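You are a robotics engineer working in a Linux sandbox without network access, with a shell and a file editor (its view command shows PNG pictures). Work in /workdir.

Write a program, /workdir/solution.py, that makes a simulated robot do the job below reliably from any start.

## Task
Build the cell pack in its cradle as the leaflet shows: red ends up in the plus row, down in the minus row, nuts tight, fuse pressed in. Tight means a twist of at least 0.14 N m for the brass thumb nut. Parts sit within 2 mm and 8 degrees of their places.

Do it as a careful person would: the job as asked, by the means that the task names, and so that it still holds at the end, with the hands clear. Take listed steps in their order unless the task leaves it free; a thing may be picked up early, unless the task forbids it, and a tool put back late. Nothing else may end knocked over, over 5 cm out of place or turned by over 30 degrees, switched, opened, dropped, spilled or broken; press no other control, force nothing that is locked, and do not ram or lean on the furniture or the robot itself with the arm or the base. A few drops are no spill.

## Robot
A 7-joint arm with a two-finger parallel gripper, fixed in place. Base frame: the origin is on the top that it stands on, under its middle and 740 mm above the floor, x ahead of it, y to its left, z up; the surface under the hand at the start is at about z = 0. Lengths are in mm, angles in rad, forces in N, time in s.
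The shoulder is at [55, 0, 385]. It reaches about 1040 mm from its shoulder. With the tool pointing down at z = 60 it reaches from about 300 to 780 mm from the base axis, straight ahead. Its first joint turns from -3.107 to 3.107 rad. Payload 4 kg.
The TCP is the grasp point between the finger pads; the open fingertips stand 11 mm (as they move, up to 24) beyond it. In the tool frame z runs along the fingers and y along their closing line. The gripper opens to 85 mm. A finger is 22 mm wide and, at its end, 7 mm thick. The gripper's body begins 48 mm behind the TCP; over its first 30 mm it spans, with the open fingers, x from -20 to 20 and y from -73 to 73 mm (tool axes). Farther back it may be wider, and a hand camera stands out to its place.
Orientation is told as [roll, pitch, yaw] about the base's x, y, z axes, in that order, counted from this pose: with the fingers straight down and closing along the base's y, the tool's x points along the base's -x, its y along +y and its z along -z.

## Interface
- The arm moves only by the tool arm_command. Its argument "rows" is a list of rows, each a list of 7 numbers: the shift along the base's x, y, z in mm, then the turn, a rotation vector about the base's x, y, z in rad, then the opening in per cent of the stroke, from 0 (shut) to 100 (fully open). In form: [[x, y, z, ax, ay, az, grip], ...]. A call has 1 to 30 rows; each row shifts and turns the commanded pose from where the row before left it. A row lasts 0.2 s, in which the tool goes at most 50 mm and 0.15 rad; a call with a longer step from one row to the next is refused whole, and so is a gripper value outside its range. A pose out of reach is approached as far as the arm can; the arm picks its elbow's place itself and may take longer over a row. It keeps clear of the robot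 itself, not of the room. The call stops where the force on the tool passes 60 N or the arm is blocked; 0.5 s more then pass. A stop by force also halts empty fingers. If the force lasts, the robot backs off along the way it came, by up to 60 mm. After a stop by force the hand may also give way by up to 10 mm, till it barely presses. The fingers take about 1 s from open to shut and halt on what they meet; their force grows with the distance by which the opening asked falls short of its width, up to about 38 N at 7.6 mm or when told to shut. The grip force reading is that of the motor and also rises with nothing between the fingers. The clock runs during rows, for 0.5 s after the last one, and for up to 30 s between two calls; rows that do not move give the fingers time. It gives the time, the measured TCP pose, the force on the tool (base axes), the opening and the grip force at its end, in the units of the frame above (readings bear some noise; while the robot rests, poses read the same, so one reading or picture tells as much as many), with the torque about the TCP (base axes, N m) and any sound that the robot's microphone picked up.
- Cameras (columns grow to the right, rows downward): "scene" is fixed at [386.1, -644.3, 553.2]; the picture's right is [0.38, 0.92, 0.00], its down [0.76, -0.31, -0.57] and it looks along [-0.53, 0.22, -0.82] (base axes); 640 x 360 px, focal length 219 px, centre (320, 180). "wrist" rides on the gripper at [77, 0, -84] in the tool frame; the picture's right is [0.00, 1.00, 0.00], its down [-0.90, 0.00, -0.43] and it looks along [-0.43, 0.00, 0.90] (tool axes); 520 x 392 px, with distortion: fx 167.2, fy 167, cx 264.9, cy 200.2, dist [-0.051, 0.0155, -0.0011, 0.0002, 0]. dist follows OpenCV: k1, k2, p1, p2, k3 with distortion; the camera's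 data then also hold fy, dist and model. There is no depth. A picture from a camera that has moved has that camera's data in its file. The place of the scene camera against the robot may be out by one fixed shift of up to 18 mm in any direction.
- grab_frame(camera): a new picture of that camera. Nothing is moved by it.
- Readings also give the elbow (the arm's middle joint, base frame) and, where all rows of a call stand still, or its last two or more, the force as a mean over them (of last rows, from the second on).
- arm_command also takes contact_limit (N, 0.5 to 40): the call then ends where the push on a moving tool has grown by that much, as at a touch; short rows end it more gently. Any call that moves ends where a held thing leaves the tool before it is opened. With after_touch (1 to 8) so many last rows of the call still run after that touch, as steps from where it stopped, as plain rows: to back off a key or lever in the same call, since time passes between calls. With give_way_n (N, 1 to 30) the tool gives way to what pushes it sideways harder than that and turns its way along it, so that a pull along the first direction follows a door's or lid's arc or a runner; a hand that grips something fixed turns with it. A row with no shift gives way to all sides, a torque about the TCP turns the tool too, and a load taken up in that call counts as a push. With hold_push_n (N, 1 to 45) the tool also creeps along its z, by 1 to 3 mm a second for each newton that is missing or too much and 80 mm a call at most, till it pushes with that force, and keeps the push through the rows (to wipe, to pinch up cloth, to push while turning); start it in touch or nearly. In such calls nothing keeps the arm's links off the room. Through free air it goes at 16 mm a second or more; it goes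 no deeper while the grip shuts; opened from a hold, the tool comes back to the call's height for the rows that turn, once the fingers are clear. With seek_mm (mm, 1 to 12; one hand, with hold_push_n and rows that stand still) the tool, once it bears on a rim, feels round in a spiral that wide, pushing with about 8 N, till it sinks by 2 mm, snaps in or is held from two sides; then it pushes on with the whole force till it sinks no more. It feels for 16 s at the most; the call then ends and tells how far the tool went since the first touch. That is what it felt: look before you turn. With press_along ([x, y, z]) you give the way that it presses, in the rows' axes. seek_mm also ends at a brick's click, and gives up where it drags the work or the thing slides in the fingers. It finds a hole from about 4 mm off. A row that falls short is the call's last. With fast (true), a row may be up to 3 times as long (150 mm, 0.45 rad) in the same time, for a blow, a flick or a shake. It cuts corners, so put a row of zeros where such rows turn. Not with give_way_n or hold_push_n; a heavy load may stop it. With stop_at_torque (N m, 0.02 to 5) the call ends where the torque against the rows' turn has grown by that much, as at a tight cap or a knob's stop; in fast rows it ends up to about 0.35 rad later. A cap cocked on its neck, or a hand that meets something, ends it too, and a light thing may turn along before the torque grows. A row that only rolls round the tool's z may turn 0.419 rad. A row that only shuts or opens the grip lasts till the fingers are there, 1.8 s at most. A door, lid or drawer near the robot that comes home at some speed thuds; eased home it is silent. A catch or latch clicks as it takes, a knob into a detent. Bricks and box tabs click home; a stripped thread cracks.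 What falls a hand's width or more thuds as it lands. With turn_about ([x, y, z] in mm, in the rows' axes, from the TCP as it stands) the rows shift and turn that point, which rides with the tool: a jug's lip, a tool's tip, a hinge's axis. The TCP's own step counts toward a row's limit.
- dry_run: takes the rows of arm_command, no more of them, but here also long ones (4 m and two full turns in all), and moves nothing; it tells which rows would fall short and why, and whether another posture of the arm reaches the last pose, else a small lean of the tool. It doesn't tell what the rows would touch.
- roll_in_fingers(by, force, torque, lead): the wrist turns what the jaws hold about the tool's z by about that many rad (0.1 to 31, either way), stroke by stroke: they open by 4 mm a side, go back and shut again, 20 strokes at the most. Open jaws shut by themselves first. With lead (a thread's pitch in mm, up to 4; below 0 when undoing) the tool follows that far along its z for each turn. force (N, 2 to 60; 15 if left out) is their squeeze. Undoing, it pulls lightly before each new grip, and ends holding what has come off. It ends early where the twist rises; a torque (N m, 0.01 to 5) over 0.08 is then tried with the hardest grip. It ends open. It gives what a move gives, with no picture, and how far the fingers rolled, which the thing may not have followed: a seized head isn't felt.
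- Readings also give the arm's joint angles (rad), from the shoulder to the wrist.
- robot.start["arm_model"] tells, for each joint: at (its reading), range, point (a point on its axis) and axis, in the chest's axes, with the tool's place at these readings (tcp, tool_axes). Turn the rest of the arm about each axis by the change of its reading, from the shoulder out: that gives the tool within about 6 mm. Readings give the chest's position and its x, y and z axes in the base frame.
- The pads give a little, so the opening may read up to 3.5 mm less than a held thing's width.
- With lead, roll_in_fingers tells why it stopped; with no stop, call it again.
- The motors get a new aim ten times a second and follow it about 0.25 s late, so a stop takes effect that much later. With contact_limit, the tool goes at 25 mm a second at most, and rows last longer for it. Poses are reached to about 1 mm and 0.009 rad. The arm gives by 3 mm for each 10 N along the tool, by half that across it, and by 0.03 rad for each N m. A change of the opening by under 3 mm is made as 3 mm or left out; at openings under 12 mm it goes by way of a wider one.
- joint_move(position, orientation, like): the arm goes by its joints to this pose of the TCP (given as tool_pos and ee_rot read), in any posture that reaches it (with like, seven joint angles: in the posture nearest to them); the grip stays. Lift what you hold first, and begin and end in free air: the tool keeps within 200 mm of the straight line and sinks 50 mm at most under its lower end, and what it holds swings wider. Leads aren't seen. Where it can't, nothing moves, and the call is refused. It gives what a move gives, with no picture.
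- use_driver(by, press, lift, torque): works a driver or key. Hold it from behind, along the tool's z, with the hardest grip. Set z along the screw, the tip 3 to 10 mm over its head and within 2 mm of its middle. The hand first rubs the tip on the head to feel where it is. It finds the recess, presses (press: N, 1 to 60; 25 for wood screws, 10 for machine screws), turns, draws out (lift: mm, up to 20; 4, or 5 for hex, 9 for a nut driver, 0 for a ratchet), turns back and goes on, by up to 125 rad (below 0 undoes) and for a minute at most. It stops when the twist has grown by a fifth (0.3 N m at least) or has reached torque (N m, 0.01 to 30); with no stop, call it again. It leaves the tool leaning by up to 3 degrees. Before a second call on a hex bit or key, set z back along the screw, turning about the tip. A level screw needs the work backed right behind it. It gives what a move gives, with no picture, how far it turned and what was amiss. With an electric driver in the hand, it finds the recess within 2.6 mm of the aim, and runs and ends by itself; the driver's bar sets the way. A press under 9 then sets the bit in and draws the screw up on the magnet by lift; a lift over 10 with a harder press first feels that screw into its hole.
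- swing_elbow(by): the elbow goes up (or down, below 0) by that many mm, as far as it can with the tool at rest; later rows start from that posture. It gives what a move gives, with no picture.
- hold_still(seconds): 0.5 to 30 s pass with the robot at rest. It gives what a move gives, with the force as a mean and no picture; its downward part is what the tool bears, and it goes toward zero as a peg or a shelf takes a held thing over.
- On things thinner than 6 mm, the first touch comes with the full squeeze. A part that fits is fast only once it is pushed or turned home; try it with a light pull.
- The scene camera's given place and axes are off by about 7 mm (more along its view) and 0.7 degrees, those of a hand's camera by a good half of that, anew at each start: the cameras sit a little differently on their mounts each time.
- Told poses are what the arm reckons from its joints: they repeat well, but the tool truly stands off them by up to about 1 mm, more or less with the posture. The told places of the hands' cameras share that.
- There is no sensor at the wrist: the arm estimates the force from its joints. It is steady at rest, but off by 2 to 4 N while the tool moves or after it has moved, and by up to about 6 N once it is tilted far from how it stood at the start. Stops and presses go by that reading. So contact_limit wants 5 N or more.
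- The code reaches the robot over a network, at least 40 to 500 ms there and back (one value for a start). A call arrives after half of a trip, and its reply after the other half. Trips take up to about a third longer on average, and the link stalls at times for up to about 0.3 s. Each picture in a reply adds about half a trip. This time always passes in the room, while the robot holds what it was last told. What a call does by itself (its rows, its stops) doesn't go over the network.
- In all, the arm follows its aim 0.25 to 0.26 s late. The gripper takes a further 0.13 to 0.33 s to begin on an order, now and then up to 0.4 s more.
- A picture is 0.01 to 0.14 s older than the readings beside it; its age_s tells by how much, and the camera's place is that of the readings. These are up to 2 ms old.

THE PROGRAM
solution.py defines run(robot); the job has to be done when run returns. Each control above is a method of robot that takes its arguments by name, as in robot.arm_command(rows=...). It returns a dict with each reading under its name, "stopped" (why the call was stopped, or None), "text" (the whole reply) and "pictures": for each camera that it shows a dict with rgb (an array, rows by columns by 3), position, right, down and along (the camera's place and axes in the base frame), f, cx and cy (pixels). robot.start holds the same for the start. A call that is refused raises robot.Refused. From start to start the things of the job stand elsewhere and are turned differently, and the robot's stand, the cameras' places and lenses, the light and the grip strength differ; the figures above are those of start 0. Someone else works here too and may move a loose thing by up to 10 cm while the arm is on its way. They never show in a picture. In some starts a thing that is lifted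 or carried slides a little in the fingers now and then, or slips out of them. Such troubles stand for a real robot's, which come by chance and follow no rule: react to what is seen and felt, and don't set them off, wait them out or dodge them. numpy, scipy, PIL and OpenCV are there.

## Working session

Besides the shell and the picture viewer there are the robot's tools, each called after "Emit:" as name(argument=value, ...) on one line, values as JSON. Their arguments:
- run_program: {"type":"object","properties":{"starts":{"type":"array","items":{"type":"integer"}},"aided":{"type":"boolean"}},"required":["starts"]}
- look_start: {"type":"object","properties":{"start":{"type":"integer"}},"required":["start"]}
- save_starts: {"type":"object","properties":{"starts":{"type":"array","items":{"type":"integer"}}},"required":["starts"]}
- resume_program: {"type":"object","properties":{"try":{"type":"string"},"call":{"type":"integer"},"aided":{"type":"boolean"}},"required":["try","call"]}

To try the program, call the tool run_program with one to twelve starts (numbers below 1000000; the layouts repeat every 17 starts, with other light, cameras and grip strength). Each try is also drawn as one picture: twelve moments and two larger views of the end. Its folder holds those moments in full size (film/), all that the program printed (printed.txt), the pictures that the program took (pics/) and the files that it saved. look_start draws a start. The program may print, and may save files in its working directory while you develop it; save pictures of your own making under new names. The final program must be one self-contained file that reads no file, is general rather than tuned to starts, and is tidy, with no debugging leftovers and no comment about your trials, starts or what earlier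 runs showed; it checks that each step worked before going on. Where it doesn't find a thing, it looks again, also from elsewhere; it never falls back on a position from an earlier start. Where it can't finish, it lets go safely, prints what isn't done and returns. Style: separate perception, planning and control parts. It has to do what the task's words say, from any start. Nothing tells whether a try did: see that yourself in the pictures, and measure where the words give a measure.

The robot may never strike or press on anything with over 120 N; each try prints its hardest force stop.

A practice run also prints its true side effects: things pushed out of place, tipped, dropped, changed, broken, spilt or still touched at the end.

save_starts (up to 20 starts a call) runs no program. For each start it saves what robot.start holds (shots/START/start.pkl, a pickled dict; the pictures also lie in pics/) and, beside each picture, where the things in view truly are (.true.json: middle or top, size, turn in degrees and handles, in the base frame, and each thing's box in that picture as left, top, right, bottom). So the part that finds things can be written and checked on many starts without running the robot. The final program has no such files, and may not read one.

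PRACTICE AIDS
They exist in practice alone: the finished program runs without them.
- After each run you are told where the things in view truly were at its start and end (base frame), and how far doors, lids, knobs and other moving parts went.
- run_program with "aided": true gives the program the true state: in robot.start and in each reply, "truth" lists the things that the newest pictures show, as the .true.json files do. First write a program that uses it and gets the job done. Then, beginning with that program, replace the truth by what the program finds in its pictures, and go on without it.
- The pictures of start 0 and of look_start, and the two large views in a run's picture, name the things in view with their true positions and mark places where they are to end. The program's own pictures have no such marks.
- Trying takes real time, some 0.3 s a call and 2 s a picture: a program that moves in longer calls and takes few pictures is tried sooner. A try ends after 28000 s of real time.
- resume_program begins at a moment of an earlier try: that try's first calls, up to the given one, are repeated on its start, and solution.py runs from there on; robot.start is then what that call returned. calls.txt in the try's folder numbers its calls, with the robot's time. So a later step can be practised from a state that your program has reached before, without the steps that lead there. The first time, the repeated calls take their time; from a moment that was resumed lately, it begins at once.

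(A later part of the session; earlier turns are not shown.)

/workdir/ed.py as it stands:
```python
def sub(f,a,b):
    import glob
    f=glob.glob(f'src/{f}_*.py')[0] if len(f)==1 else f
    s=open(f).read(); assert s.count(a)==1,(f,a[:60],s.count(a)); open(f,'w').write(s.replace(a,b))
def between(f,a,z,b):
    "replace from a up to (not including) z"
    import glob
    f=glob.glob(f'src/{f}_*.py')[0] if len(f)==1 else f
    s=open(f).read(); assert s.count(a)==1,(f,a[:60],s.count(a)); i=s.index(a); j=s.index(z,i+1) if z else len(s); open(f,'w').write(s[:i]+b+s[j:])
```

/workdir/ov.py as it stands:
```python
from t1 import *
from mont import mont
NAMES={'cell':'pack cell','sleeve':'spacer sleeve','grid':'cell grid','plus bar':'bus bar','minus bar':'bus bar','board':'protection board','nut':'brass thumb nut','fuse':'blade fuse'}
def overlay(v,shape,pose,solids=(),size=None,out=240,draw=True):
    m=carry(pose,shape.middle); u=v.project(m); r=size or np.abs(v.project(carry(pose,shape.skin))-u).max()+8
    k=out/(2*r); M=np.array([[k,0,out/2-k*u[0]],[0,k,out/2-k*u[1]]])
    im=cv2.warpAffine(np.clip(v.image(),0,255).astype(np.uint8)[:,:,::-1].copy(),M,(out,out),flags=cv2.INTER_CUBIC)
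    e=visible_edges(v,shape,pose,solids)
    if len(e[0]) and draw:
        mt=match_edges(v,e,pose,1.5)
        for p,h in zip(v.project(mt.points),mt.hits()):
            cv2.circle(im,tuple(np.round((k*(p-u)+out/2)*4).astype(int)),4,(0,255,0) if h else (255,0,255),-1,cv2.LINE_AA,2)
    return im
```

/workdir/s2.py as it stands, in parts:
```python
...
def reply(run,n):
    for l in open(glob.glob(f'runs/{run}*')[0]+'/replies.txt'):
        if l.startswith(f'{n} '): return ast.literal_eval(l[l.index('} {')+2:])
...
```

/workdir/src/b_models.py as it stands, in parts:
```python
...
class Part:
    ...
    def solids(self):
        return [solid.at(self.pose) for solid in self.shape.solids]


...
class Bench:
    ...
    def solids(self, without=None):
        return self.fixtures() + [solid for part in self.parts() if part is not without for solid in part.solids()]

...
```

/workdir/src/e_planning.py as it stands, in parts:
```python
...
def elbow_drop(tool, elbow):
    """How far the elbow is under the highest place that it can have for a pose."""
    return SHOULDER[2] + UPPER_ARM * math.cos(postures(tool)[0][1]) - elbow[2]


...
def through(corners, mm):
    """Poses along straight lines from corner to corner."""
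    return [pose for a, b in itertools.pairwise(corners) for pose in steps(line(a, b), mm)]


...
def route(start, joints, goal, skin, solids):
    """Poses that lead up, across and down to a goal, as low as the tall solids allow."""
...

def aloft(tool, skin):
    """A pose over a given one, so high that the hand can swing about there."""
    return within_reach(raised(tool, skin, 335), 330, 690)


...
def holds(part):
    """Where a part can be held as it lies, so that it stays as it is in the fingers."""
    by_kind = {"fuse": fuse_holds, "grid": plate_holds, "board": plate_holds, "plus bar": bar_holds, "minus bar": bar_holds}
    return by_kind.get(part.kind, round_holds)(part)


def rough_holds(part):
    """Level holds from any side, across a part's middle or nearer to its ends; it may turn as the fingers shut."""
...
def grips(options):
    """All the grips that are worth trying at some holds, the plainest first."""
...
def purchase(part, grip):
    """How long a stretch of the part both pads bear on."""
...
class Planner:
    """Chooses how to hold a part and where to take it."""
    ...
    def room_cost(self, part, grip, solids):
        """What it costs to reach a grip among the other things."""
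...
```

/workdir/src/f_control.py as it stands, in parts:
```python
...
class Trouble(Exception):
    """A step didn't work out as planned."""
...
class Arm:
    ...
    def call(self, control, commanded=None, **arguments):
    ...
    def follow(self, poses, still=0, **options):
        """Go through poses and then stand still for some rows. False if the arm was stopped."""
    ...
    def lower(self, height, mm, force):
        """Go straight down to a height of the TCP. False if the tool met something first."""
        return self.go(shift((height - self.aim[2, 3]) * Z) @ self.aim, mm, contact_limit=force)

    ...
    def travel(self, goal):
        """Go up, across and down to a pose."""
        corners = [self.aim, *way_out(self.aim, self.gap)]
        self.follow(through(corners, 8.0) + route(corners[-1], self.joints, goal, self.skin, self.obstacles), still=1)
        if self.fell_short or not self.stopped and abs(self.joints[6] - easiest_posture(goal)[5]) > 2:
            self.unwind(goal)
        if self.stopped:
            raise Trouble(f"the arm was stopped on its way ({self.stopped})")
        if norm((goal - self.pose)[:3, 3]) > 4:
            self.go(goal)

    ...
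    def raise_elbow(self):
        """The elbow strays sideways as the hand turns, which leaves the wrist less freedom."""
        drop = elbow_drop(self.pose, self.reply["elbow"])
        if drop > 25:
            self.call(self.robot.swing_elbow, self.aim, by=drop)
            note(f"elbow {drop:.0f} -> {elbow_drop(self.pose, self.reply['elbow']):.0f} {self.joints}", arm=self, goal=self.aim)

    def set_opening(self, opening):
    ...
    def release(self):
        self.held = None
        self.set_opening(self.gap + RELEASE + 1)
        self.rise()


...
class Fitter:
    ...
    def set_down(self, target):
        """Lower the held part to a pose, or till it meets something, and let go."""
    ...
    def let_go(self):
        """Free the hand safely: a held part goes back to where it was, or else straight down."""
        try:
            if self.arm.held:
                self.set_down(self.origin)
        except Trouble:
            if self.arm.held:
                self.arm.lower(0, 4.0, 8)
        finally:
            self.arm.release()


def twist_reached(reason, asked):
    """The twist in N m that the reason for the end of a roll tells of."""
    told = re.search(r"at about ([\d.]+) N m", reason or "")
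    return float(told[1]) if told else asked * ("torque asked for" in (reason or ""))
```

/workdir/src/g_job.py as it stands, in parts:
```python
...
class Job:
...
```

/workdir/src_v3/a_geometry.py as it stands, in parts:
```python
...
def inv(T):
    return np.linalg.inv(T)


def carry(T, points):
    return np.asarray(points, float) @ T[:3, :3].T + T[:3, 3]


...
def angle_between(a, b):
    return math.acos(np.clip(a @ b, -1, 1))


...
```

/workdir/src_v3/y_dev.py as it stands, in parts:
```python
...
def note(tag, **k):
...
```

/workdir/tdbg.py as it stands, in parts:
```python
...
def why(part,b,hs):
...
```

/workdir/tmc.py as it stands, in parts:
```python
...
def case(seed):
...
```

```bash
cd /workdir; cat src/y_dev.py drop.py tmc.py tdbg.py res.py dev.sh build.sh; ls runs | tail -30
```

```text
# ---- dev only ----
import pickle, base64
_N = [0]; _CALLS = [0]; _STATE = None; _STOP = None
def _f(v, d=1): return '[' + ' '.join(f'{x:.{d}f}' for x in np.ravel(v)) + ']'
def _log(*a):
    with open('log.txt', 'a') as f: print(*a, file=f)
def _overlay(tag, v, items, solids=(), out=360):
    sh, pose = items[0]
    u = v.project(carry(pose, sh.middle)); r = max(np.abs(v.project(carry(pose, sh.skin)) - u).max() + 10, 30)
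    k = out / (2 * r); M = np.array([[k, 0, out / 2 - k * u[0]], [0, k, out / 2 - k * u[1]]])
    im = cv2.warpAffine(np.clip(v.image(), 0, 255).astype(np.uint8)[:, :, ::-1].copy(), M, (out, out), flags=cv2.INTER_CUBIC)
    for sh, pose in items:
        e = visible_edges(v, sh, pose, solids)
        if len(e[0]):
            mt = match_edges(v, e, pose, 1.5)
            for p, h in zip(v.project(mt.points), mt.hits()):
                cv2.circle(im, tuple(np.round((k * (p - u) + out / 2) * 4).astype(int)), 4, (0, 255, 0) if h else (255, 0, 255), -1, cv2.LINE_AA, 2)
    cv2.imwrite(f'ov{v.number:04d}_{tag}.png', im)
def _delta(A, B, about, axes=np.eye(3)):
    return _f((carry(B, about) - carry(A, about)) @ axes, 1) + _f(rotation_between(A, B) @ axes * 1000, 0)
_SKIP = ('mean force', 'stopped', 'text', 'clock', 'tool_pos', 'ee_rot', 'contact_force', 'wrist_torque', 'finger_gap', 'grip_force', 'joint angles', 'elbow', 'chest position', 'chest axes', 'truth', 'pictures', "joints allow a turn about the tool's z of")
def _say(a):
    r = a.reply
    return ' '.join(map(str, [(a.stopped or '').replace('the force on the tool changed by as much as was asked', 'CONTACT|').split('|')[0][:200].replace('stopped in ', ''), 'F' + _f(r['contact_force']), 'Tz', r['wrist_torque'][2], 'gap', a.gap, 't', r['clock'], '#%d' % _CALLS[0],
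            {k: v for k, v in r.items() if k not in _SKIP and not k.startswith('stopped')} or '']))
_GOAL = [np.eye(4)]; _TRUTH = [None]
def _truth(v, p):
    T = [t for t in v.truth or [] if p.kind.split()[-1] in t['name'].split()[-1]]
    if T:
        t = min(T, key=lambda t: norm(t['centre'] - p.middle)); d = t['centre'] - p.middle
        _log('   true - believed', _f(d), 'in tool', _f(d @ v.tool[:3, :3]), 'tilt', t['tilt'], 'vs %.0f' % np.degrees(angle_between(p.pose[:3, 2], Z)))
def note(tag, **k):
    g = k.get
    if tag == 'checkpoint':
        j = g('job'); a = j.scout.arm
        st = dict(pose=j.bench.pose, loose=[(p.kind, p.pose, p.score) for p in j.bench.loose], built={n: (p.kind, p.pose) for n, p in j.bench.built.items()}, mount=a.camera.mount_error, gains=a.camera.gains, opening=a.opening, call=_CALLS[0], name=g('name'), failed=j.planner.failed)
        with open('states.pkl', 'ab') as f: pickle.dump(st, f)
        if _STOP and g('name').startswith(_STOP): raise SystemExit
    elif tag == 'plan':
        t = g('transfer')
        _log('\nPLAN', t.place.name or 'STAGE ' + t.part.kind, _f(t.part.middle), 'cost %.2f' % t.cost, 'tilt %.2f %.2f' % (angle_between(t.grip.tool[:3, 2], -Z), angle_between(t.release[:3, 2], -Z)),
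             'twist %.2f %.2f' % (easiest_posture(t.grip.tool)[5], easiest_posture(t.release)[5]), '#%d' % _CALLS[0])
    elif tag in ('hover', 'after', 'inspect'):
        p, s = g('part'), g('seen')
        _log(tag + ('3' if tag == 'after' and len(g('views')) > 1 else ''), 'score %.2f' % s.score, _delta(p.pose, s.pose, p.shape.middle))
        if tag != 'after': _truth(g('views')[-1], s)
        for v in g('views'): _overlay(tag, v, [(s.shape, s.pose)])
    elif tag == 'hand':
        v = g('view'); h = g('held'); _GOAL[0] = g('tool')
        _log(tag, 'share %.2f' % h.score, _delta(g('before').pose, h.pose, h.shape.middle), 'seat', _f(g('offset')[:2]), '#%d' % _CALLS[0])
        _truth(v, Part(h.kind, v.tool @ g('before').pose))
        _overlay(tag, v, [(h.shape, v.tool @ h.pose)])
    elif tag == 'slide':
        _log('slide %.2f -> %.2f drop %.1f' % (g('share'), g('slid'), g('drop')))
    elif tag == 'trouble':
        _log('TROUBLE', g('trouble'), _f(g('arm').pose[:3, 3]), _say(g('arm')))
    elif tag == 'candidates':
        with open('cands.pkl', 'ab') as f: pickle.dump((_CALLS[0], [(p.kind, p.pose, p.score) for p in g('parts')]), f)
    elif g('arm') is not None:
        _log(tag, _delta(g('goal') if g('goal') is not None else _GOAL[0], g('arm').pose, 0 * Z), _say(g('arm')))
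    else:
        _log(tag, k)
class _Counting:
    def __init__(self, robot): self._r = robot
    def __getattr__(self, n):
        x = getattr(self._r, n)
        if n in ('start', 'Refused'): return x
        def call(**k):
            r = x(**k); _CALLS[0] += 1; _TRUTH[0] = r.get('truth')
            if n != 'grab_frame':
                with open('replies.txt', 'a') as f: print(_CALLS[0], n, {a: (b if a != 'rows' else len(b)) for a, b in k.items()}, {a: b for a, b in r.items() if a not in ('text', 'truth', 'pictures', 'chest axes', 'chest position')}, file=f)
                for key in r:
                    if 'sound' in key or 'heard' in key: _log('  SOUND', r[key], '#%d' % _CALLS[0])
            return r
        return call
_look = Arm.look
def _lk(self):
    v = _look(self); v.number = _CALLS[0]; v.truth = _TRUTH[0]
    with open('views.pkl', 'ab') as f: pickle.dump((v.number, v.told, v.tool, v.gap, v.truth), f)
    return v
Arm.look = _lk
_lp = Scout.list_parts
def _lparts(self, *a):
    _lp(self, *a)
    _log('LIST #%d t' % _CALLS[0], self.arm.reply['clock'], ' '.join('%s%s%d' % (p.kind[:2], _f(p.middle, 0), p.score * 100) for p in self.bench.loose))
Scout.list_parts = _lparts
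_run = run
def run(robot):
    robot = _Counting(robot)
    if _STATE:
        st = pickle.loads(base64.b64decode(_STATE)); _CALLS[0] = st['call']
        def restore(self):
            self.bench = Bench(st['pose'], [Part(*p) for p in st['loose']], {n: Part(*p) for n, p in st['built'].items()})
            self.arm.camera.mount_error, self.arm.camera.gains, self.arm.opening = st['mount'], st['gains'], st['opening']
            self.arm.obstacles = self.bench.fixtures()
            return self.bench
        Scout.find_bench = restore
        if 'tool_pos' not in robot.start:
            robot._r.start.update(robot._r.hold_still(seconds=0.5)); _CALLS[0] += 1
    try: _run(robot)
    except SystemExit: pass

# ---- dev only: deliberate drops ----
_DROPS = Counter(); _PLAN = globals().get('_PLAN') or {'cell': 3, 'sleeve': 2, 'grid': 3, 'plus bar': 1, 'minus bar': 2, 'board': 3, 'nut': 2, 'fuse': 2}
Job.PATIENCE = 3
_co = Fitter.carry_out; _RNG = [None]
def _carry_out(self, transfer):
    k = transfer.part.kind; arm = self.arm; name = transfer.place.name
    if _RNG[0] is None: _RNG[0] = np.random.default_rng(int(abs(transfer.part.middle).sum() * 1000))
    rng = _RNG[0]; left = len([p for p in self.bench.open_places(PLACES) if p.kind == k])
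    due = _PLAN.get(k, 0) - _DROPS[k]
    if name is None or due <= 0 or (k == 'cell' and rng.uniform() > due / left) or (k in ('sleeve', 'nut') and left == 2 and _DROPS[k]):
        return _co(self, transfer)
    _DROPS[k] += 1
    self.pick(transfer.part, transfer.grip)
    goal = raised(transfer.target @ inv(arm.held.pose), arm.skin, ROD_TOP + 8)
    poses = route(arm.aim, arm.joints, goal, arm.skin, arm.obstacles)
    far = norm((goal - arm.aim)[:2, 3]); want = rng.uniform(0, 130)
    cut = max([n for n, p in enumerate(poses) if norm((p - goal)[:2, 3]) > want], default=len(poses) // 2)
    cut = max(cut - 1, 3); arm.held = None
    if cut > 20: arm.follow(poses[:cut - 10]); poses = poses[cut - 10:]; cut = 10
    rows = [np.r_[(b - a)[:3, 3], rotation_between(a, b), 0 if n < cut else min(100, (arm.gap + 12) / .85)].round(5).tolist()
            for n, (a, b) in enumerate(itertools.pairwise([arm.aim, *poses[:cut + 5]]))]
    arm.call(arm.robot.arm_command, rows=rows); arm.opening = arm.gap
    _log('DROP', k, '%.0f of %.0f' % (want, far))
    raise Mishap(f'dropped {k}')
Fitter.carry_out = _carry_out
_ts = Job.take_stock
def _take(self, thorough=False):
    _ts(self, thorough); b = self.bench; k = self.places[0].kind if self.places else None
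    _log('STOCK', len(b.built), ' '.join('%s%s z%s %d' % (p.kind, _f(carry(inv(b.pose), p.middle), 0), _f(b.pose[:3, :3].T @ p.pose[:3, 2], 2), p.score * 100) for p in b.loose if p.kind == k and (k != 'cell' or abs(p.middle[2] - 42.5) > 2 or p.score < .7)))
Job.take_stock = _take
# Monte Carlo of the planner on fallen parts: tmc.py SEED0 N
from ov import *
import pickle
def desc(tr):
    if not tr: return 'NONE'
    a=np.degrees([angle_between(tr.grip.tool[:3,2],-Z),angle_between(tr.release[:3,2],-Z)])
    return '%s%s %.0f(%d/%d)'%('go' if tr.place.name else 'clear' if tr.grip.hold.slack>9 else 'stop',' '+tr.part.kind,tr.cost,*a.round())
RESTS_={'cell':[ON_SIDE,ON_SIDE,ON_SIDE,UPRIGHT],'sleeve':[ON_SIDE],'grid':[UPRIGHT],'plus bar':[UPRIGHT,ON_SIDE],'minus bar':[UPRIGHT,ON_SIDE],'board':[UPRIGHT],'nut':[UPRIGHT,UPRIGHT,ON_SIDE],'fuse':[ON_SIDE]}
def case(seed):
    rng=np.random.default_rng(seed); s=int(rng.integers(17)); b=quick(s)[2]
    loose=[Part(*p) for p in pickle.load(open(f'v/parts{s}.pkl','rb'))]; k=int(rng.integers(17))
    for pl in PLACES[:k+1]:
        c=sorted([p for p in loose if p.kind==pl.kind],key=lambda p:-p.pose[2,2]*pl.pose[2,2]); src=c[0]; loose.remove(src)
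        if pl is not PLACES[k]: b.built[pl.name]=Part(pl.kind,pl.targets(b)[0])
    b.loose=[levelled(p,b) for p in loose]; kind=pl.kind; tilt=RESTS_[kind][rng.integers(len(RESTS_[kind]))]
    solids=b.solids()
    while 1:
        u=rng.uniform(); c=(1-u)*src.middle+u*carry(b.pose,pl.pose[:3,3])+rng.normal(0,25,3); c[2]=b.floor(c[None])[0]
        p=Part(kind,shift(c)@turn(Z,rng.uniform(0,7))@laid(kind,tilt))
        if clearance(p.skin+.5*Z,solids)>0.3 and np.ptp(b.floor(p.skin))==0 and all(s_.distance(p.middle)>0 for s_ in solids): break
    if kind in ('cell','sleeve') and tilt is ON_SIDE and rng.uniform()<.5:   # rolls till it meets something
        d=np.cross(Z,p.pose[:3,2])*rng.choice([-1,1])
        for _ in range(60):
            q=Part(kind,shift(d)@p.pose)
            if clearance(q.skin+.5*Z,solids)<0.3 or np.ptp(b.floor(np.vstack([q.skin,p.skin])))>0: break
            p=q
    b.loose.append(p); step=[st for st in STEPS if pl in st][0]
    return b,p,b.open_places(step),s
if __name__=='__main__':
    a,n=map(int,sys.argv[1:3])
    for seed in (range(a,a+n) if len(sys.argv)==3 else map(int,sys.argv[3:])):
        b,p,places,s=case(seed); t=time.time(); tr=Planner(b).next_transfer([p],places)
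        print(seed,s,p.kind,'at',carry(inv(b.pose),p.middle).round(),'axis',(b.pose[:3,:3].T@p.pose[:3,p.shape.long_axis]).round(1),'z',p.pose[2,2].round(),desc(tr),'%.0fs'%(time.time()-t),flush=True)
from ov import *
import pickle
def why(part,b,hs):
    P=Planner(b); solids=b.solids(without=part); C=Counter(); ok=[]
    for g in grips(hs):
        key=(g.hold.width,)
        if strain(g.tool)==math.inf: C[key+('strain',)]+=1; continue
        if (g.way[1]-g.tool)[2,3]<12: C[key+('headroom',)]+=1; continue
        sk=hand_skin(round(g.opening)); poses=[*g.way[:-1],shift(25*Z)@g.way[-2]]
        hit=[(i,n) for n,p in enumerate(poses) for i,s in enumerate(solids) if s.distance(carry(p,sk)).min()<0.3]
        if hit: i,n=hit[0]; C[key+('hit',tuple(solids[i].pose[:3,3].round().tolist()),n)]+=1; continue
        c=P.room_cost(part,g,solids)
        C[key+('ok' if c<math.inf else 'self/hover',)]+=1
        if c<math.inf: ok.append((round(g.cost+c,1),g.tool[:3,2].round(2).tolist(),g.tool[:3,1].round(2).tolist(),g.tool[:3,3].round().tolist()))
    for k,v in C.most_common(12): print(' ',k,v)
    for o in sorted(ok)[:4]: print('  ',o)
if __name__=='__main__':
    cam,vs,b=quick(3); b.loose=[levelled(Part(*p),b) for p in pickle.load(open(f'v/parts3.pkl','rb'))]
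    b.loose=[p for p in b.loose if p.kind!='cell']
    p=min([p for p in b.loose if p.kind=='sleeve'],key=lambda p:p.middle[0]); print(p.middle)
    why(p,b,holds(p))
# usage: res.py RUN NAME [STOP] [extra.py]: builds solution.py that resumes at the checkpoint
import sys,pickle,base64,glob
f=open(glob.glob(f'runs/{sys.argv[1]}*')[0]+'/states.pkl','rb'); S=[]
try:
    while 1: S.append(pickle.load(f))
except EOFError: pass
c=[s for s in S if s['name']==sys.argv[2] or str(s['call'])==sys.argv[2]]
if not c: print([(s['name'],s['call']) for s in S]); sys.exit()
s=c[0]; src=''.join(open(g).read() for g in sorted(glob.glob('src/[a-y]_*.py')))
src+=f"\n_STATE={base64.b64encode(pickle.dumps(s))!r}\n"
if len(sys.argv)>3 and sys.argv[3]!='-': src+=f"_STOP={sys.argv[3]!r}\n"
if len(sys.argv)>4: src+=open(sys.argv[4]).read()
open('solution.py','w').write(src); print('call',s['call'])
cat src/[a-y]_*.py > solution.py
cat src/[a-x]_*.py > solution.py
015_start5
016_start5
017_start0
017_start3
017_start5
018_start3
019_start0
019_start15
019_start3
020_start19
020_start25
020_start27
020_start30
020_start31
020_start33
021_start34
021_start35
021_start37
021_start38
021_start40
021_start41
021_start43
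021_start45
021_start46
022_start35
022_start37
022_start38
022_start46
023_start1
023_start5
```

```bash
cd /workdir; cat runs/023_start5/printed.txt; grep -v "^$" runs/023_start5/log.txt | grep -E "^(PLAN|TROUBLE|DROP|STOCK|LIST|elbow|unwind|joint|inspect)" | cut -c1-260
```

```text
Looking again: dropped cell.
Looking again: dropped cell.
Looking again: a move was refused (491.0241756100652 is not a number from -400 to 400).
Stopped: a move was refused (499.3670074112076 is not a number from -400 to 400). Not done: plus cell 2, plus cell 4, minus cell 1, minus cell 2, minus cell 3, minus cell 4, sleeve 1, sleeve 2, grid, plus bar, minus bar, board, nut 1, nut 2, fuse.
LIST #28 t 42.0 ce[523 209 43]94 gr[400 391 21]94 bo[555 385 23]93 sl[489 278 32]92 ce[236 209 43]91 nu[401 316 15]91 ce[194 251 43]90 ce[566 251 43]89 ce[82 313 43]89 ce[664 286 43]89 nu[521 327 15]88 fu[634 177 13]88 ce[499 122 33]87 sl[347 137 22]87 ce[269 
PLAN plus cell 3 [663.8 285.9 42.5] cost 0.06 tilt 0.00 0.00 twist 0.01 -0.63 #28
PLAN plus cell 1 [498.7 122.0 32.5] cost 0.15 tilt 0.00 0.00 twist -0.03 -0.70 #40
DROP cell 30 of 194
TROUBLE dropped cell [344.8 240.1 173.7]  F[-0.1 1.0 1.5] Tz 0.24 gap 30.0 t 88.5 #45 {'heard': 'thud'}
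LIST #79 t 159.1 ce[524 209 43]93 bo[555 385 23]93 nu[401 316 15]91 gr[400 391 21]91 fu[634 177 13]90 ce[566 251 43]90 nu[521 327 15]90 ce[194 251 43]89 sl[347 137 22]89 ce[236 209 43]88 ce[82 313 43]87 ce[269 121 33]87 sl[489 278 32]86 pl[160 450 18]83 mi[166
STOCK 1 cell[-111 -134 33] z[-0.00 -0.00 1.00] 87 cell[-27 240 36] z[-0.01 0.34 -0.94] 47
PLAN plus cell 1 [81.8 313.3 42.5] cost 0.15 tilt 0.00 0.00 twist 0.02 -0.70 #79
elbow 26 -> 5 [0.428, 0.367, -0.471, 2.368, 0.367, 0.469, -1.204] [0.0 -0.1 0.0][0 -0 -0]  F[0.1 0.4 -1.4] Tz -0.05 gap 85.2 t 180.8 #80 
PLAN plus cell 2 [268.5 121.2 32.5] cost 1.70 tilt 0.28 0.28 twist -0.03 -0.37 #92
DROP cell 1 of 155
TROUBLE dropped cell [371.8 241.2 175.8]  F[1.1 0.8 0.4] Tz -0.1 gap 30.0 t 217.6 #97 
LIST #131 t 286.8 bo[555 385 22]93 ce[524 209 43]93 gr[400 391 21]91 nu[401 316 15]91 ce[566 251 43]90 ce[194 251 43]90 ce[236 209 43]89 nu[521 327 15]89 fu[634 177 13]89 sl[347 137 22]87 sl[489 278 32]86 ce[304 208 19]83 pl[160 450 18]82 mi[166 339 25]76 ce[3
STOCK 2 cell[-76 -47 19] z[-0.99 -0.17 0.00] 83 cell[-27 240 37] z[-0.02 0.34 -0.94] 49
inspect score 0.86 [-0.0 -0.2 -0.2][-65 1 2]
PLAN STAGE cell [303.5 208.2 19.0] cost 12.16 tilt 0.00 1.57 twist 2.57 0.14 #137
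elbow 107 -> 6 [0.473, 0.606, -0.304, 2.262, 0.525, 0.339, 1.185] [0.0 0.2 0.1][2 0 3]  F[-0.2 1.5 -0.7] Tz -0.06 gap 85.2 t 321.4 #138 
unwind [-328.6 271.5 334.2][545 -1727 292] row 28 (row 28: joint 2, 6 at its end (1 is at the shoulder); short by 38.0 mm and 0.122 rad) F[2.5 0.3 0.2] Tz 0.17 gap 18.0 t 349.4 #144 {'out of reach, approached as far as the arm can': 'row 28 (row 28: joint 2, 6
TROUBLE a move was refused (491.0241756100652 is not a number from -400 to 400) [17.4 512.1 419.5] row 28 (row 28: joint 2, 6 at its end (1 is at the shoulder); short by 38.0 mm and 0.122 rad) F[2.5 0.3 0.2] Tz 0.17 gap 18.0 t 349.4 #144 {'out of reach, approa
unwind [-309.3 268.6 330.6][506 -1696 261] row 2 (row 2: joint 2, 6 at its end (1 is at the shoulder); short by 42.0 mm and 0.105 rad) F[0.9 -1.0 0.1] Tz 0.25 gap 18.0 t 350.8 #145 {'out of reach, approached as far as the arm can': 'row 2 (row 2: joint 2, 6 at
unwind [-306.0 268.5 329.7][505 -1681 246] row 1 (row 1: the arm would meet the robot's body; short by 11.0 mm and 0.052 rad) F[0.2 0.9 0.5] Tz 0.01 gap 84.8 t 355.1 #148 {'out of reach, approached as far as the arm can': "row 1 (row 1: the arm would meet the 
```

```bash
cd /workdir; cat runs/023_start1/printed.txt; grep -v "^$" runs/023_start1/log.txt | grep -E "^(PLAN|TROUBLE|DROP|STOCK|elbow|unwind|joint|inspect)" | cut -c1-200; cat t12.py
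```

```text
Looking again: dropped cell.
Looking again: the cell isn't where it was.
Looking again: the cell isn't where it was.
Looking again: the cell isn't where it was.
Looking again: the cell isn't where it was.
Looking again: the cell isn't where it was.
Stopped: the cell isn't where it was. Not done: plus cell 2, minus cell 1, minus cell 2, minus cell 3, minus cell 4, sleeve 1, sleeve 2, grid, plus bar, minus bar, board, nut 1, nut 2, fuse.
PLAN plus cell 3 [169.6 -369.4 42.5] cost 0.06 tilt 0.00 0.00 twist -0.10 -0.43 #28
PLAN plus cell 1 [265.2 -159.1 42.5] cost 0.81 tilt 0.14 0.14 twist 0.05 -0.33 #40
PLAN plus cell 4 [233.4 -677.6 42.5] cost 0.84 tilt 0.14 0.14 twist -0.01 -0.68 #52
PLAN plus cell 2 [163.4 -195.3 42.5] cost 1.69 tilt 0.28 0.28 twist -0.01 -0.27 #64
DROP cell 38 of 189
TROUBLE dropped cell [239.9 -372.4 174.1]  F[0.0 2.9 1.7] Tz 0.25 gap 30.0 t 137.6 #69 {'heard': 'thud'}
STOCK 3 cell[184 134 22] z[0.60 -0.76 -0.25] 42
inspect score 0.42 [-10.7 -8.6 -4.7][-99 77 -44]
TROUBLE the cell isn't where it was [389.1 -562.8 127.7]  F[-0.7 2.0 -1.3] Tz 0.08 gap 85.2 t 234.8 #109 
STOCK 3 cell[-29 -21 22] z[-0.97 0.21 0.10] 56
inspect score 0.50 [2.2 -1.3 0.2][326 -86 115]
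PLAN STAGE cell [235.8 -351.9 26.1] cost 2.94 tilt 0.00 0.00 twist -0.57 0.12 #132
elbow 105 -> 6 [-1.326, 0.679, -0.304, 2.035, 0.419, 0.485, 1.304] [0.3 0.1 0.1][-2 0 1]  F[1.8 2.2 1.3] Tz 0.12 gap 85.2 t 291.1 #133 
inspect score 0.49 [3.9 1.9 -0.2][151 -97 170]
TROUBLE the cell isn't where it was [235.9 -352.1 127.2]  F[1.4 2.3 0.8] Tz 0.22 gap 85.2 t 308.0 #141 
STOCK 3 cell[-145 -46 45] z[0.00 0.00 -1.00] 77 cell[31 -15 21] z[0.99 -0.13 0.06] 58
inspect score 0.52 [-0.8 -0.4 -2.0][59 -6 75]
inspect score 0.49 [-0.4 -1.0 -0.2][-77 3 20]
TROUBLE the cell isn't where it was [239.3 -410.2 127.3]  F[-1.3 2.0 0.4] Tz 0.08 gap 85.2 t 376.3 #170 
STOCK 3 cell[206 137 19] z[-0.08 -1.00 -0.00] 35
inspect score 0.24 [0.9 0.4 -1.8][-20 -256 -61]
TROUBLE the cell isn't where it was [392.3 -585.1 127.1]  F[1.2 2.9 0.9] Tz 0.12 gap 85.2 t 459.2 #210 
STOCK 3 cell[23 -2 65] z[0.00 0.00 -1.00] 35
inspect score 0.36 [1.4 0.7 0.2][49 18 12]
TROUBLE the cell isn't where it was [253.2 -403.0 127.1]  F[1.3 1.9 1.9] Tz 0.08 gap 85.2 t 541.8 #251 
STOCK 3 cell[163 136 19] z[0.41 -0.91 -0.00] 41
inspect score 0.39 [4.3 1.3 0.5][-40 123 35]
TROUBLE the cell isn't where it was [391.4 -542.2 127.2]  F[-1.0 2.3 0.9] Tz 0.08 gap 85.2 t 625.7 #292 
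from t1 import *
import ast,re
rows=[]
for f in sorted(glob.glob('runs/0[12]*/replies.txt')):
    if int(f[5:8])<19: continue
    out=[]
    for l in open(f):
        i=l.index("{'stopped'") if "{'stopped'" in l else None
        if i is None: continue
        r=ast.literal_eval(l[i:]); q=np.array(r['joint angles'])
        T=shift(r['tool_pos']) @ turn(Rotation.from_euler("xyz", r["ee_rot"]).as_rotvec()) @ DOWN
        p=postures(T)[0]; w=wrist_offset(T); e=np.array(r['elbow'])-SHOULDER
        n=unit(w); eu=unit(e-dot(e,n)*n); up=unit(Z-dot(Z,n)*n); sw=math.atan2(np.cross(up,eu)@n,up@eu)
        out.append((int(l.split()[0]),sw,p[3],p[4],p[5],q[4],q[5],q[6],r['elbow'][2],angle_between(T[:3,2],-Z)))
    a=np.array(out); k=np.abs(a[:,1]).argmax()
    print(f[5:-12],len(a),'max swivel %.2f at #%d'%(a[k,1],a[k,0]),'planned r/b/t',a[k,2:5].round(2),'actual',a[k,5:8].round(2),'min bend %.2f'%a[:,6].min(),'max roll %.2f'%np.abs(a[:,5]).max(),'med sw %.2f'%np.median(np.abs(a[:,1])), 'min elbow z',a[:,8].min())
    rows.append(a)
a=np.vstack(rows); a=a[a[:,9]>0.3]
np.set_printoptions(linewidth=200,suppress=True)
for lo,hi in ((0,.2),(.2,.35),(.35,.5),(.5,.7),(.7,1),(1,2.2)):
  for rl,rh in ((0,.5),(.5,1),(1,1.4),(1.4,1.8),(1.8,3.2)):
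    m=(a[:,3]>lo)&(a[:,3]<=hi)&(np.abs(a[:,2])>rl)&(np.abs(a[:,2])<=rh)
    if m.any(): print('bend',lo,hi,'roll',rl,rh,m.sum(),'swivel med %.2f max %.2f'%(np.median(np.abs(a[m,1])),np.abs(a[m,1]).max()),'act roll max %.2f'%np.abs(a[m,5]).max())
```

```bash
cd /workdir; for r in runs/019* runs/020* runs/021* runs/022*; do echo "== $r $(tail -1 $r/printed.txt | cut -c1-90)"; grep -v "^$" $r/log.txt | awk '/^PLAN/{p=$0} /^TROUBLE.*(slipp|left)/{print "   " substr(p,6,45) " || " substr($0,9,70)}' | cut -c1-150; done
```

```text
== runs/019_start0 Stopped: the nut isn't where it was. Not done: nut 1, nut 2, fuse.
   minus cell 1 [250.3 -244.0 42.5] cost 0.94 ti || the cell slipped out of the fingers [250.2 -243.3 173.0] row 5: the he
== runs/019_start15 The cell pack is built.
   plus bar [78.1 303.6 17.5] cost 2.07 tilt 0.0 || the plus bar slipped out of the fingers [78.2 303.3 144.5] row 6: the 
   plus bar [77.8 303.5 17.5] cost 2.07 tilt 0.0 || the plus bar slipped out of the fingers [266.8 300.9 148.4] row 15: th
   board [555.1 384.9 22.8] cost 1.25 tilt 0.00  || the board slipped out of the fingers [555.0 385.3 113.9] row 5: the he
== runs/019_start3 Stopped: the nut isn't where it was. Not done: nut 1, nut 2, fuse.
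== runs/020_start19 The cell pack is built.
== runs/020_start25 The cell pack is built.
   STAGE plus bar [224.2 304.5 16.0] cost 10.55  || the plus bar slipped out of the fingers [453.5 400.4 167.7] row 19: th
== runs/020_start27 The cell pack is built.
== runs/020_start30 The cell pack is built.
== runs/020_start31 The cell pack is built.
== runs/020_start33 The cell pack is built.
   plus cell 2 [144.7 286.3 42.5] cost 0.40 tilt || the cell slipped out of the fingers [144.5 285.5 167.5] row 5: the hel
   minus bar [228.3 409.0 17.5] cost 3.11 tilt 0 || the minus bar slipped out of the fingers [228.2 409.6 114.3] row 4: th
== runs/021_start34 The cell pack is built.
== runs/021_start35 Stopped: the cradle is nowhere to be seen. Not done: plus cell 1, plus cell 2, plus cell 3
== runs/021_start37 The cell pack is built.
   plus cell 1 [32.4 416.0 20.5] cost 6.41 tilt  || the cell slipped out of the fingers [223.0 331.8 147.6] row 13: the he
   STAGE cell [191.5 372.2 19.0] cost 9.05 tilt  || the cell slipped out of the fingers [13.7 425.5 226.7] row 4: the held
   minus cell 2 [144.0 251.0 42.5] cost 1.77 til || the cell slipped out of the fingers [144.4 252.6 181.9] row 6: the hel
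== runs/021_start38 Stopped: the cradle is nowhere to be seen. Not done: plus cell 1, plus cell 2, plus cell 3
== runs/021_start40 The cell pack is built.
   nut 1 [546.5 300.7 15.0] cost 0.82 tilt 0.00  || the nut slipped out of the fingers [445.4 295.6 144.4] row 11: the hel
== runs/021_start41 The cell pack is built.
== runs/021_start43 The cell pack is built.
== runs/021_start45 The cell pack is built.
== runs/021_start46 Stopped: no minus bar is seen where the fingers can get at it. Not done: minus bar, board,
   minus cell 3 [523.0 209.4 42.5] cost 0.98 til || the cell slipped out of the fingers [522.9 209.8 146.0] row 4: the hel
   grid [375.3 429.8 16.0] cost 2.03 tilt 0.00 0 || the grid slipped out of the fingers [375.4 430.0 116.9] row 5: the hel
   plus bar [159.1 340.9 17.5] cost 3.07 tilt 0. || the plus bar slipped out of the fingers [327.7 281.2 149.2] row 11: th
   minus bar [240.3 426.8 17.5] cost 2.09 tilt 0 || the minus bar slipped out of the fingers [365.0 296.4 143.7] row 12: t
   STAGE minus bar [335.8 308.7 16.0] cost 11.64 || the minus bar slipped out of the fingers [336.4 322.5 125.2] row 5: th
== runs/022_start35 The cell pack is built.
   plus cell 1 [265.1 -160.0 42.5] cost 1.01 til || the cell slipped out of the fingers [265.6 -162.2 164.0] row 5: the he
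== runs/022_start37 Stopped: no way was found to bring the grid to its place. Not done: grid, plus bar, minus 
   grid [324.5 388.1 23.3] cost 1.02 tilt 0.00 0 || the grid slipped out of the fingers [330.9 255.3 123.7] row 13: the he
== runs/022_start38 The cell pack is built.
== runs/022_start46 Stopped: no board is seen where the fingers can get at it. Not done: board, nut 1, nut 2, 
   board [554.6 385.2 22.6] cost 1.25 tilt 0.00  || the board slipped out of the fingers [383.0 257.1 135.8] row 13: the hgrep: runs/021_start35/log.txt: No such file or directory
grep: runs/021_start38/log.txt: No such file or directory
```

```bash
cd /workdir; cp -r src src_v4; cat > p.py <<'EOF'
from ed import *
sub('e','''def aloft(tool, skin):''','''def legs(poses, most=0.35):
    """A way cut into stretches over each of which the hand swings by no more than an angle."""
    stretches = []
    for pose in poses:
        if not stretches or angle_between(stretches[-1][0][:3, 2], pose[:3, 2]) > most:
            stretches.append([])
        stretches[-1].append(pose)
    return stretches or [[]]


def aloft(tool, skin):''')
sub('f','''        self.follow(through(corners, 8.0) + route(corners[-1], self.joints, goal, self.skin, self.obstacles), still=1)
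''','''        *early, last = legs(through(corners, 8.0) + route(corners[-1], self.joints, goal, self.skin, self.obstacles))
        if all(self.follow(leg) and self.raise_elbow() for leg in early):
            self.follow(last, still=1)
''')
sub('f','''        """The elbow strays sideways as the hand turns, which leaves the wrist less freedom."""
        drop = elbow_drop(self.pose, self.reply["elbow"])
        if drop > 25:
            self.call(self.robot.swing_elbow, self.aim, by=drop)
            note(f"elbow {drop:.0f} -> {elbow_drop(self.pose, self.reply['elbow']):.0f} {self.joints}", arm=self, goal=self.aim)
''','''        """Bring the elbow back up: it strays sideways as the hand turns. False if the arm was stopped."""
        drop = elbow_drop(self.pose, self.reply["elbow"])
        if drop > 25:
            self.call(self.robot.swing_elbow, self.aim, by=min(drop, 400))
            note(f"elbow {drop:.0f} -> {elbow_drop(self.pose, self.reply['elbow']):.0f} {self.joints}", arm=self, goal=self.aim)
        return not self.stopped
''')
between('f','''        try:
            if self.arm.held:
                self.set_down(self.origin)''','''def twist_reached''','''        arm = self.arm
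        with contextlib.suppress(Trouble):
            if arm.held:
                self.set_down(self.origin)
        with contextlib.suppress(Mishap):
            if arm.held and not arm.lower(0, 4.0, 8) and arm.fell_short:
                raise Trouble(f"the {arm.held.kind} can't be set down")
        arm.release()


''')
EOF
cat ed.py; python p.py; grep -n "def let_go" -A 16 src/f_control.py; grep -h swing_elbow runs/022_start35/replies.txt | head -2 | cut -c1-600; python res.py 023_start5 xx
```

```text
def sub(f,a,b):
    import glob
    f=glob.glob(f'src/{f}_*.py')[0] if len(f)==1 else f
    s=open(f).read(); assert s.count(a)==1,(f,a[:60],s.count(a)); open(f,'w').write(s.replace(a,b))
def between(f,a,z,b):
    "replace from a up to (not including) z"
    import glob
    f=glob.glob(f'src/{f}_*.py')[0] if len(f)==1 else f
    s=open(f).read(); assert s.count(a)==1,(f,a[:60],s.count(a)); i=s.index(a); j=s.index(z,i+1) if z else len(s); open(f,'w').write(s[:i]+b+s[j:])
373:    def let_go(self):
374-        """Free the hand safely: a held part goes back to where it was, or else straight down."""
375-        arm = self.arm
376-        with contextlib.suppress(Trouble):
377-            if arm.held:
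378-                self.set_down(self.origin)
379-        with contextlib.suppress(Mishap):
380-            if arm.held and not arm.lower(0, 4.0, 8) and arm.fell_short:
381-                raise Trouble(f"the {arm.held.kind} can't be set down")
382-        arm.release()
383-
384-
385-def twist_reached(reason, asked):
386-    """The twist in N m that the reason for the end of a roll tells of."""
387-    told = re.search(r"at about ([\d.]+) N m", reason or "")
388-    return float(told[1]) if told else asked * ("torque asked for" in (reason or ""))
389-
87 swing_elbow {'by': np.float64(44.20667037131852)} {'stopped': None, 'clock': 163.4, 'tool_pos': [240.4, -346.8, 141.3], 'ee_rot': [0.005, -0.138, 1.569], 'contact_force': [-0.7, -0.5, -0.3], 'wrist_torque': [0.08, 0.0, 0.22], 'finger_gap': 24.0, 'grip_force': 0.1, 'joint angles': [-1.339, 0.702, -0.295, 1.899, 0.202, 0.702, -0.639], 'elbow': [117.0, -264.0, 708.0]}
101 swing_elbow {'by': np.float64(40.92665949086381)} {'stopped': None, 'clock': 202.9, 'tool_pos': [240.3, -410.0, 141.9], 'ee_rot': [-0.002, -0.279, -1.572], 'contact_force': [-0.6, 0.9, 0.4], 'wrist_torque': [0.02, 0.05, 0.1], 'finger_gap': 24.0, 'grip_force': 0.0, 'joint angles': [-1.26, 0.646, -0.271, 2.096, 1.075, 0.34, 1.618], 'elbow': [130.9, -240.9, 721.9]}
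[('plus cell 1', 28), ('plus cell 1', 40), ('plus cell 1', 79), ('plus cell 2', 92), ('plus cell 2', 131)]
```

```bash
cd /workdir; cat > x3.py <<'EOF'

_mv = Job.move; _cnt = [0]
def _move(self, t):
    _mv(self, t); _cnt[0] += 1
    if _cnt[0] >= 2: raise SystemExit
Job.move = _move
EOF
python res.py 023_start5 131 - x3.py; cat > t16.py <<'EOF'
from tmc import *
from tdbg import why
import cProfile,pstats
b,p,places,s=case(int(sys.argv[1])); print(p.kind,carry(inv(b.pose),p.middle).round(),(b.pose[:3,:3].T@p.pose[:3,2]).round(2))
P=Planner(b); solids=b.solids(without=p)
for nm,hs in (('holds',holds(p)),('rough',rough_holds(p))):
    G=grips(hs); t=time.time(); ok=[(g.cost+P.room_cost(p,g,solids),g) for g in G]; ok=sorted([o for o in ok if o[0]<1e9],key=lambda o:o[0]); print(nm,len(G),len(ok),'%.0fs'%(time.time()-t))
    for c,g in ok[:4]: print('  ',round(c,1),g.hold.width,g.tool[:3,2].round(2),purchase(p,g))
why(p,b,rough_holds(p))
print([ (h.width, max(purchase(p,g) for g in grips([h]))) for h in rough_holds(p)])
EOF
python t16.py 1
```

```text
call 131
Still running in the background as job /tmp/bash_jobs.1000/3cc509462360 (pid 7029).
```

Emit:
resume_program(try="023_start5", call=131)

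```text
start 5: the program ran to its end; ended at 1540 s after 566 calls; force stops 0; side effects: cp cellu3 on the floor; picture: runs/024_start5/film.png
truly, at the start (base frame, mm): pack cell middle [269.0, 121.0, 33.0], turned -16.0 degrees; pack cell middle [194.0, 251.0, 43.0], turned 0.0 degrees; pack cell middle [236.0, 209.0, 43.0], turned 0.0 degrees; pack cell middle [82.0, 313.0, 43.0], turned 99.0 degrees; pack cell middle [524.0, 209.0, 43.0], turned 0.0 degrees; pack cell middle [664.0, 286.0, 43.0], turned -68.0 degrees; pack cell middle [499.0, 122.0, 33.0], turned 96.0 degrees; pack cell middle [566.0, 251.0, 43.0], turned 0.0 degrees; spacer sleeve middle [347.0, 137.0, 22.0], turned 99.0 degrees; bus bar middle [160.0, 450.0, 18.0], turned -175.0 degrees; spacer sleeve middle [489.0, 278.0, 32.0], turned -84.0 degrees; bus bar middle [166.0, 339.0, 25.0], turned 67.0 degrees; cell grid middle [400.0, 391.0, 21.0], turned -54.0 degrees; protection board middle [555.0, 385.0, 23.0], turned -5.0 degrees; brass thumb nut middle [401.0, 316.0, 15.0], turned 117.0 degrees; brass thumb nut middle [521.0, 327.0, 15.0], turned 174.0 degrees
truly, at the end (base frame, mm): pack cell middle [326.0, 178.0, 19.0], turned -80.0 degrees; pack cell middle [194.0, 251.0, 43.0], turned 0.0 degrees; pack cell middle [236.0, 209.0, 43.0], turned 0.0 degrees; pack cell middle [346.0, 241.0, 49.0], turned 12.0 degrees; pack cell middle [524.0, 209.0, 43.0], turned 0.0 degrees; pack cell middle [392.0, 240.0, 49.0], turned -94.0 degrees; pack cell middle [566.0, 251.0, 43.0], turned 0.0 degrees; spacer sleeve middle [347.0, 137.0, 22.0], turned 99.0 degrees; bus bar middle [160.0, 450.0, 18.0], turned -175.0 degrees; spacer sleeve middle [489.0, 278.0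, 32.0], turned -84.0 degrees; bus bar middle [166.0, 339.0, 25.0], turned 67.0 degrees; cell grid middle [400.0, 391.0, 21.0], turned -54.0 degrees; protection board middle [555.0, 385.0, 23.0], turned -5.0 degrees; brass thumb nut middle [401.0, 316.0, 15.0], turned 117.0 degrees; brass thumb nut middle [521.0, 327.0, 15.0], turned 174.0 degrees; blade fuse middle [634.0, 176.0, 13.0], turned -165.0 degrees
Looking again: a move was refused (it found no way there; nothing moved).
Looking again: a move was refused (it found no way there; nothing moved).
Looking again: the fingers didn't get down to the cell.
Looking again: a move was refused (it found no way there; nothing moved).
Looking again: a move was refused (it found no way there; nothing moved).
Looking again: a move was refused (it found no way there; nothing moved).
Looking again: a move was refused (it found no way there; nothing moved).
Looking again: a move was refused (it found no way there; nothing moved).
Stopped: a move was refused (it found no way there; nothing moved). Not done: plus cell 2, plus cell 4, minus cell 1, minus cell 2, minus cell 3, minus cell 4, sleeve 1, sleeve 2, grid, plus bar, minus bar, board, nut 1, nut 2, fuse.
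```

```bash
cd /workdir; cat /tmp/bash_jobs.1000/3cc509462360/stdout | cut -c1-400; grep -v "^$" runs/024_start5/log.txt | grep -E "^(PLAN|TROUBLE|DROP|STOCK|elbow|unwind|joint|inspect)" | cut -c1-330 | head -24
```

```text
call 131
sleeve [118. -30.  16.] [-0.03  1.    0.  ]
holds 264 0 1s
rough 10080 315 19s
   3.4 44.0 [-0. -0. -1.] 15.285349023290475
   3.9 44.0 [-0.14 -0.   -0.99] 14.912179180150249
   4.0 44.0 [-0. -0. -1.] 15.285349023290475
   4.0 44.0 [-0. -0. -1.] 15.285349023290475
  (np.float64(45.5), 'hit', (596.0, 231.0, 18.0), 0) 1832
  (np.float64(12.6), 'hit', (596.0, 231.0, 18.0), 0) 1104
  (np.float64(20.8), 'hit', (596.0, 231.0, 18.0), 0) 998
  (np.float64(17.7), 'hit', (596.0, 231.0, 18.0), 0) 956
  (np.float64(25.8), 'hit', (596.0, 231.0, 18.0), 0) 946
  (np.float64(31.5), 'hit', (596.0, 231.0, 18.0), 0) 908
  (np.float64(44.0), 'hit', (596.0, 231.0, 18.0), 0) 760
  (np.float64(45.5), 'strain') 630
  (np.float64(34.3), 'hit', (596.0, 231.0, 18.0), 0) 484
  (np.float64(22.3), 'hit', (596.0, 231.0, 18.0), 0) 456
  (np.float64(44.0), 'ok') 315
  (np.float64(44.0), 'hit', (489.0, 256.0, 62.0), 0) 180
   (np.float64(3.4), [-0.0, -0.0, -1.0], [0.03, -1.0, 0.0], [543.0, 226.0, 33.0])
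   (np.float64(3.9), [-0.14, -0.0, -0.99], [0.03, -1.0, 0.0], [544.0, 226.0, 34.0])
   (np.float64(4.0), [-0.0, -0.0, -1.0], [0.03, -1.0, 0.0], [543.0, 226.0, 33.0])
   (np.float64(4.0), [-0.0, -0.0, -1.0], [0.03, -1.0, 0.0], [543.0, 226.0, 33.0])
[(np.float64(12.6), np.float64(23.23812495918456)), (np.float64(12.6), np.float64(23.10654483131516)), (np.float64(12.6), np.float64(23.10654483131516)), (np.float64(12.6), np.float64(23.141770330681318)), (np.float64(12.6), np.float64(23.141770330681325)), (np.float64(22.3), np.float64(11.283754650207404)), (np.float64(20.8), np.float64(11.563284734891967)), (np.float64(20.8), np.float64(11.56328
inspect score 0.88 [0.1 -0.2 -0.1][208 65 -4]
PLAN STAGE cell [303.7 208.2 19.0] cost 12.16 tilt 0.00 1.57 twist 2.57 0.14 #137
elbow 109 -> 5 [0.494, 0.602, -0.279, 2.26, 0.483, 0.335, 1.223] [-0.0 0.3 0.3][1 2 2]  F[-0.4 1.6 -0.4] Tz -0.19 gap 85.2 t 303.3 #138 
elbow 52 -> 44 [1.873, 1.077, -0.641, 1.73, 0.096, -1.939, 0.859] [0.0 0.0 0.0][0 0 0] row 1 F[3.8 -0.9 1.2] Tz 0.33 gap 18.0 t 332.2 #150 {'out of reach, approached as far as the arm can': 'row 1'}
unwind [-300.7 593.5 551.8][-524 -776 -1393] row 1 F[3.8 -0.9 1.2] Tz 0.33 gap 18.0 t 332.2 #150 {'out of reach, approached as far as the arm can': 'row 1'}
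elbow 44 -> 44 [1.873, 1.077, -0.641, 1.73, 0.096, -1.939, 0.859] [0.0 0.0 0.0][0 0 0] row 1 F[3.9 -0.9 1.2] Tz 0.33 gap 18.0 t 333.2 #151 {'out of reach, approached as far as the arm can': 'row 1'}
TROUBLE a move was refused (it found no way there; nothing moved) [-301.2 593.5 586.6]  F[2.8 -0.6 -0.5] Tz 0.2 gap 18.0 t 334.5 #152 
inspect score 0.87 [-0.0 -0.1 -0.3][117 33 3]
PLAN STAGE cell [304.5 208.6 19.0] cost 17.17 tilt 0.00 1.57 twist 2.56 0.14 #205
elbow 85 -> 6 [0.471, 0.607, -0.314, 2.262, 0.562, 0.34, 1.14] [-0.0 0.2 0.0][1 -3 -1]  F[0.2 0.4 -1.1] Tz -0.2 gap 85.2 t 472.4 #206 
elbow 50 -> 44 [1.873, 1.08, -0.642, 1.726, 0.099, -1.937, 0.857] [0.0 0.0 0.0][0 0 0] row 1 F[3.7 -0.8 0.9] Tz 0.26 gap 18.0 t 502.6 #218 {'out of reach, approached as far as the arm can': 'row 1'}
unwind [-583.3 390.4 514.4][1469 1886 -681] row 1 F[3.7 -0.8 0.9] Tz 0.26 gap 18.0 t 502.6 #218 {'out of reach, approached as far as the arm can': 'row 1'}
elbow 44 -> 45 [1.871, 1.08, -0.642, 1.726, 0.099, -1.937, 0.857] [0.0 0.0 0.0][0 0 0] row 1 F[3.7 -0.9 1.0] Tz 0.27 gap 18.0 t 503.6 #219 {'out of reach, approached as far as the arm can': 'row 1'}
TROUBLE a move was refused (it found no way there; nothing moved) [-300.8 594.2 587.5]  F[4.1 -2.0 -1.3] Tz 0.07 gap 18.0 t 504.9 #220 
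inspect score 0.85 [-0.1 -0.1 -0.2][-23 13 4]
PLAN STAGE cell [305.8 208.5 19.0] cost 22.24 tilt 0.00 1.57 twist 2.57 0.14 #273
elbow 85 -> 7 [0.457, 0.611, -0.328, 2.253, 0.567, 0.356, 1.136] [0.2 -0.1 0.3][-0 -1 0]  F[1.1 -0.8 1.3] Tz -0.06 gap 84.8 t 624.7 #274 
TROUBLE the fingers didn't get down to the cell [284.7 207.0 45.0] row 16: CONTACT F[-0.4 2.5 2.2] Tz -0.15 gap 31.6 t 633.0 #277 
inspect score 0.85 [0.2 -0.2 0.7][67 15 1]
PLAN STAGE cell [321.3 177.2 19.0] cost 12.78 tilt 0.00 1.57 twist 2.71 0.14 #318
elbow 83 -> 5 [0.384, 0.599, -0.279, 2.279, 0.513, 0.321, 1.187] [-0.0 0.0 -0.2][1 -1 -1]  F[0.7 1.3 -0.3] Tz -0.05 gap 84.8 t 722.9 #319 
elbow 50 -> 43 [1.871, 1.073, -0.641, 1.737, 0.098, -1.93, 0.859] [0.0 0.0 0.0][0 0 0] row 1 F[4.1 -1.0 -0.3] Tz 0.48 gap 18.0 t 751.6 #331 {'out of reach, approached as far as the arm can': 'row 1'}
unwind [-586.2 388.5 513.3][1466 1874 -670] row 1 F[4.1 -1.0 -0.3] Tz 0.48 gap 18.0 t 751.6 #331 {'out of reach, approached as far as the arm can': 'row 1'}
elbow 43 -> 43 [1.871, 1.075, -0.641, 1.737, 0.098, -1.93, 0.859] [0.0 0.0 0.0][0 0 0] row 1 F[4.1 -1.0 -0.3] Tz 0.47 gap 18.0 t 752.6 #332 {'out of reach, approached as far as the arm can': 'row 1'}
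```

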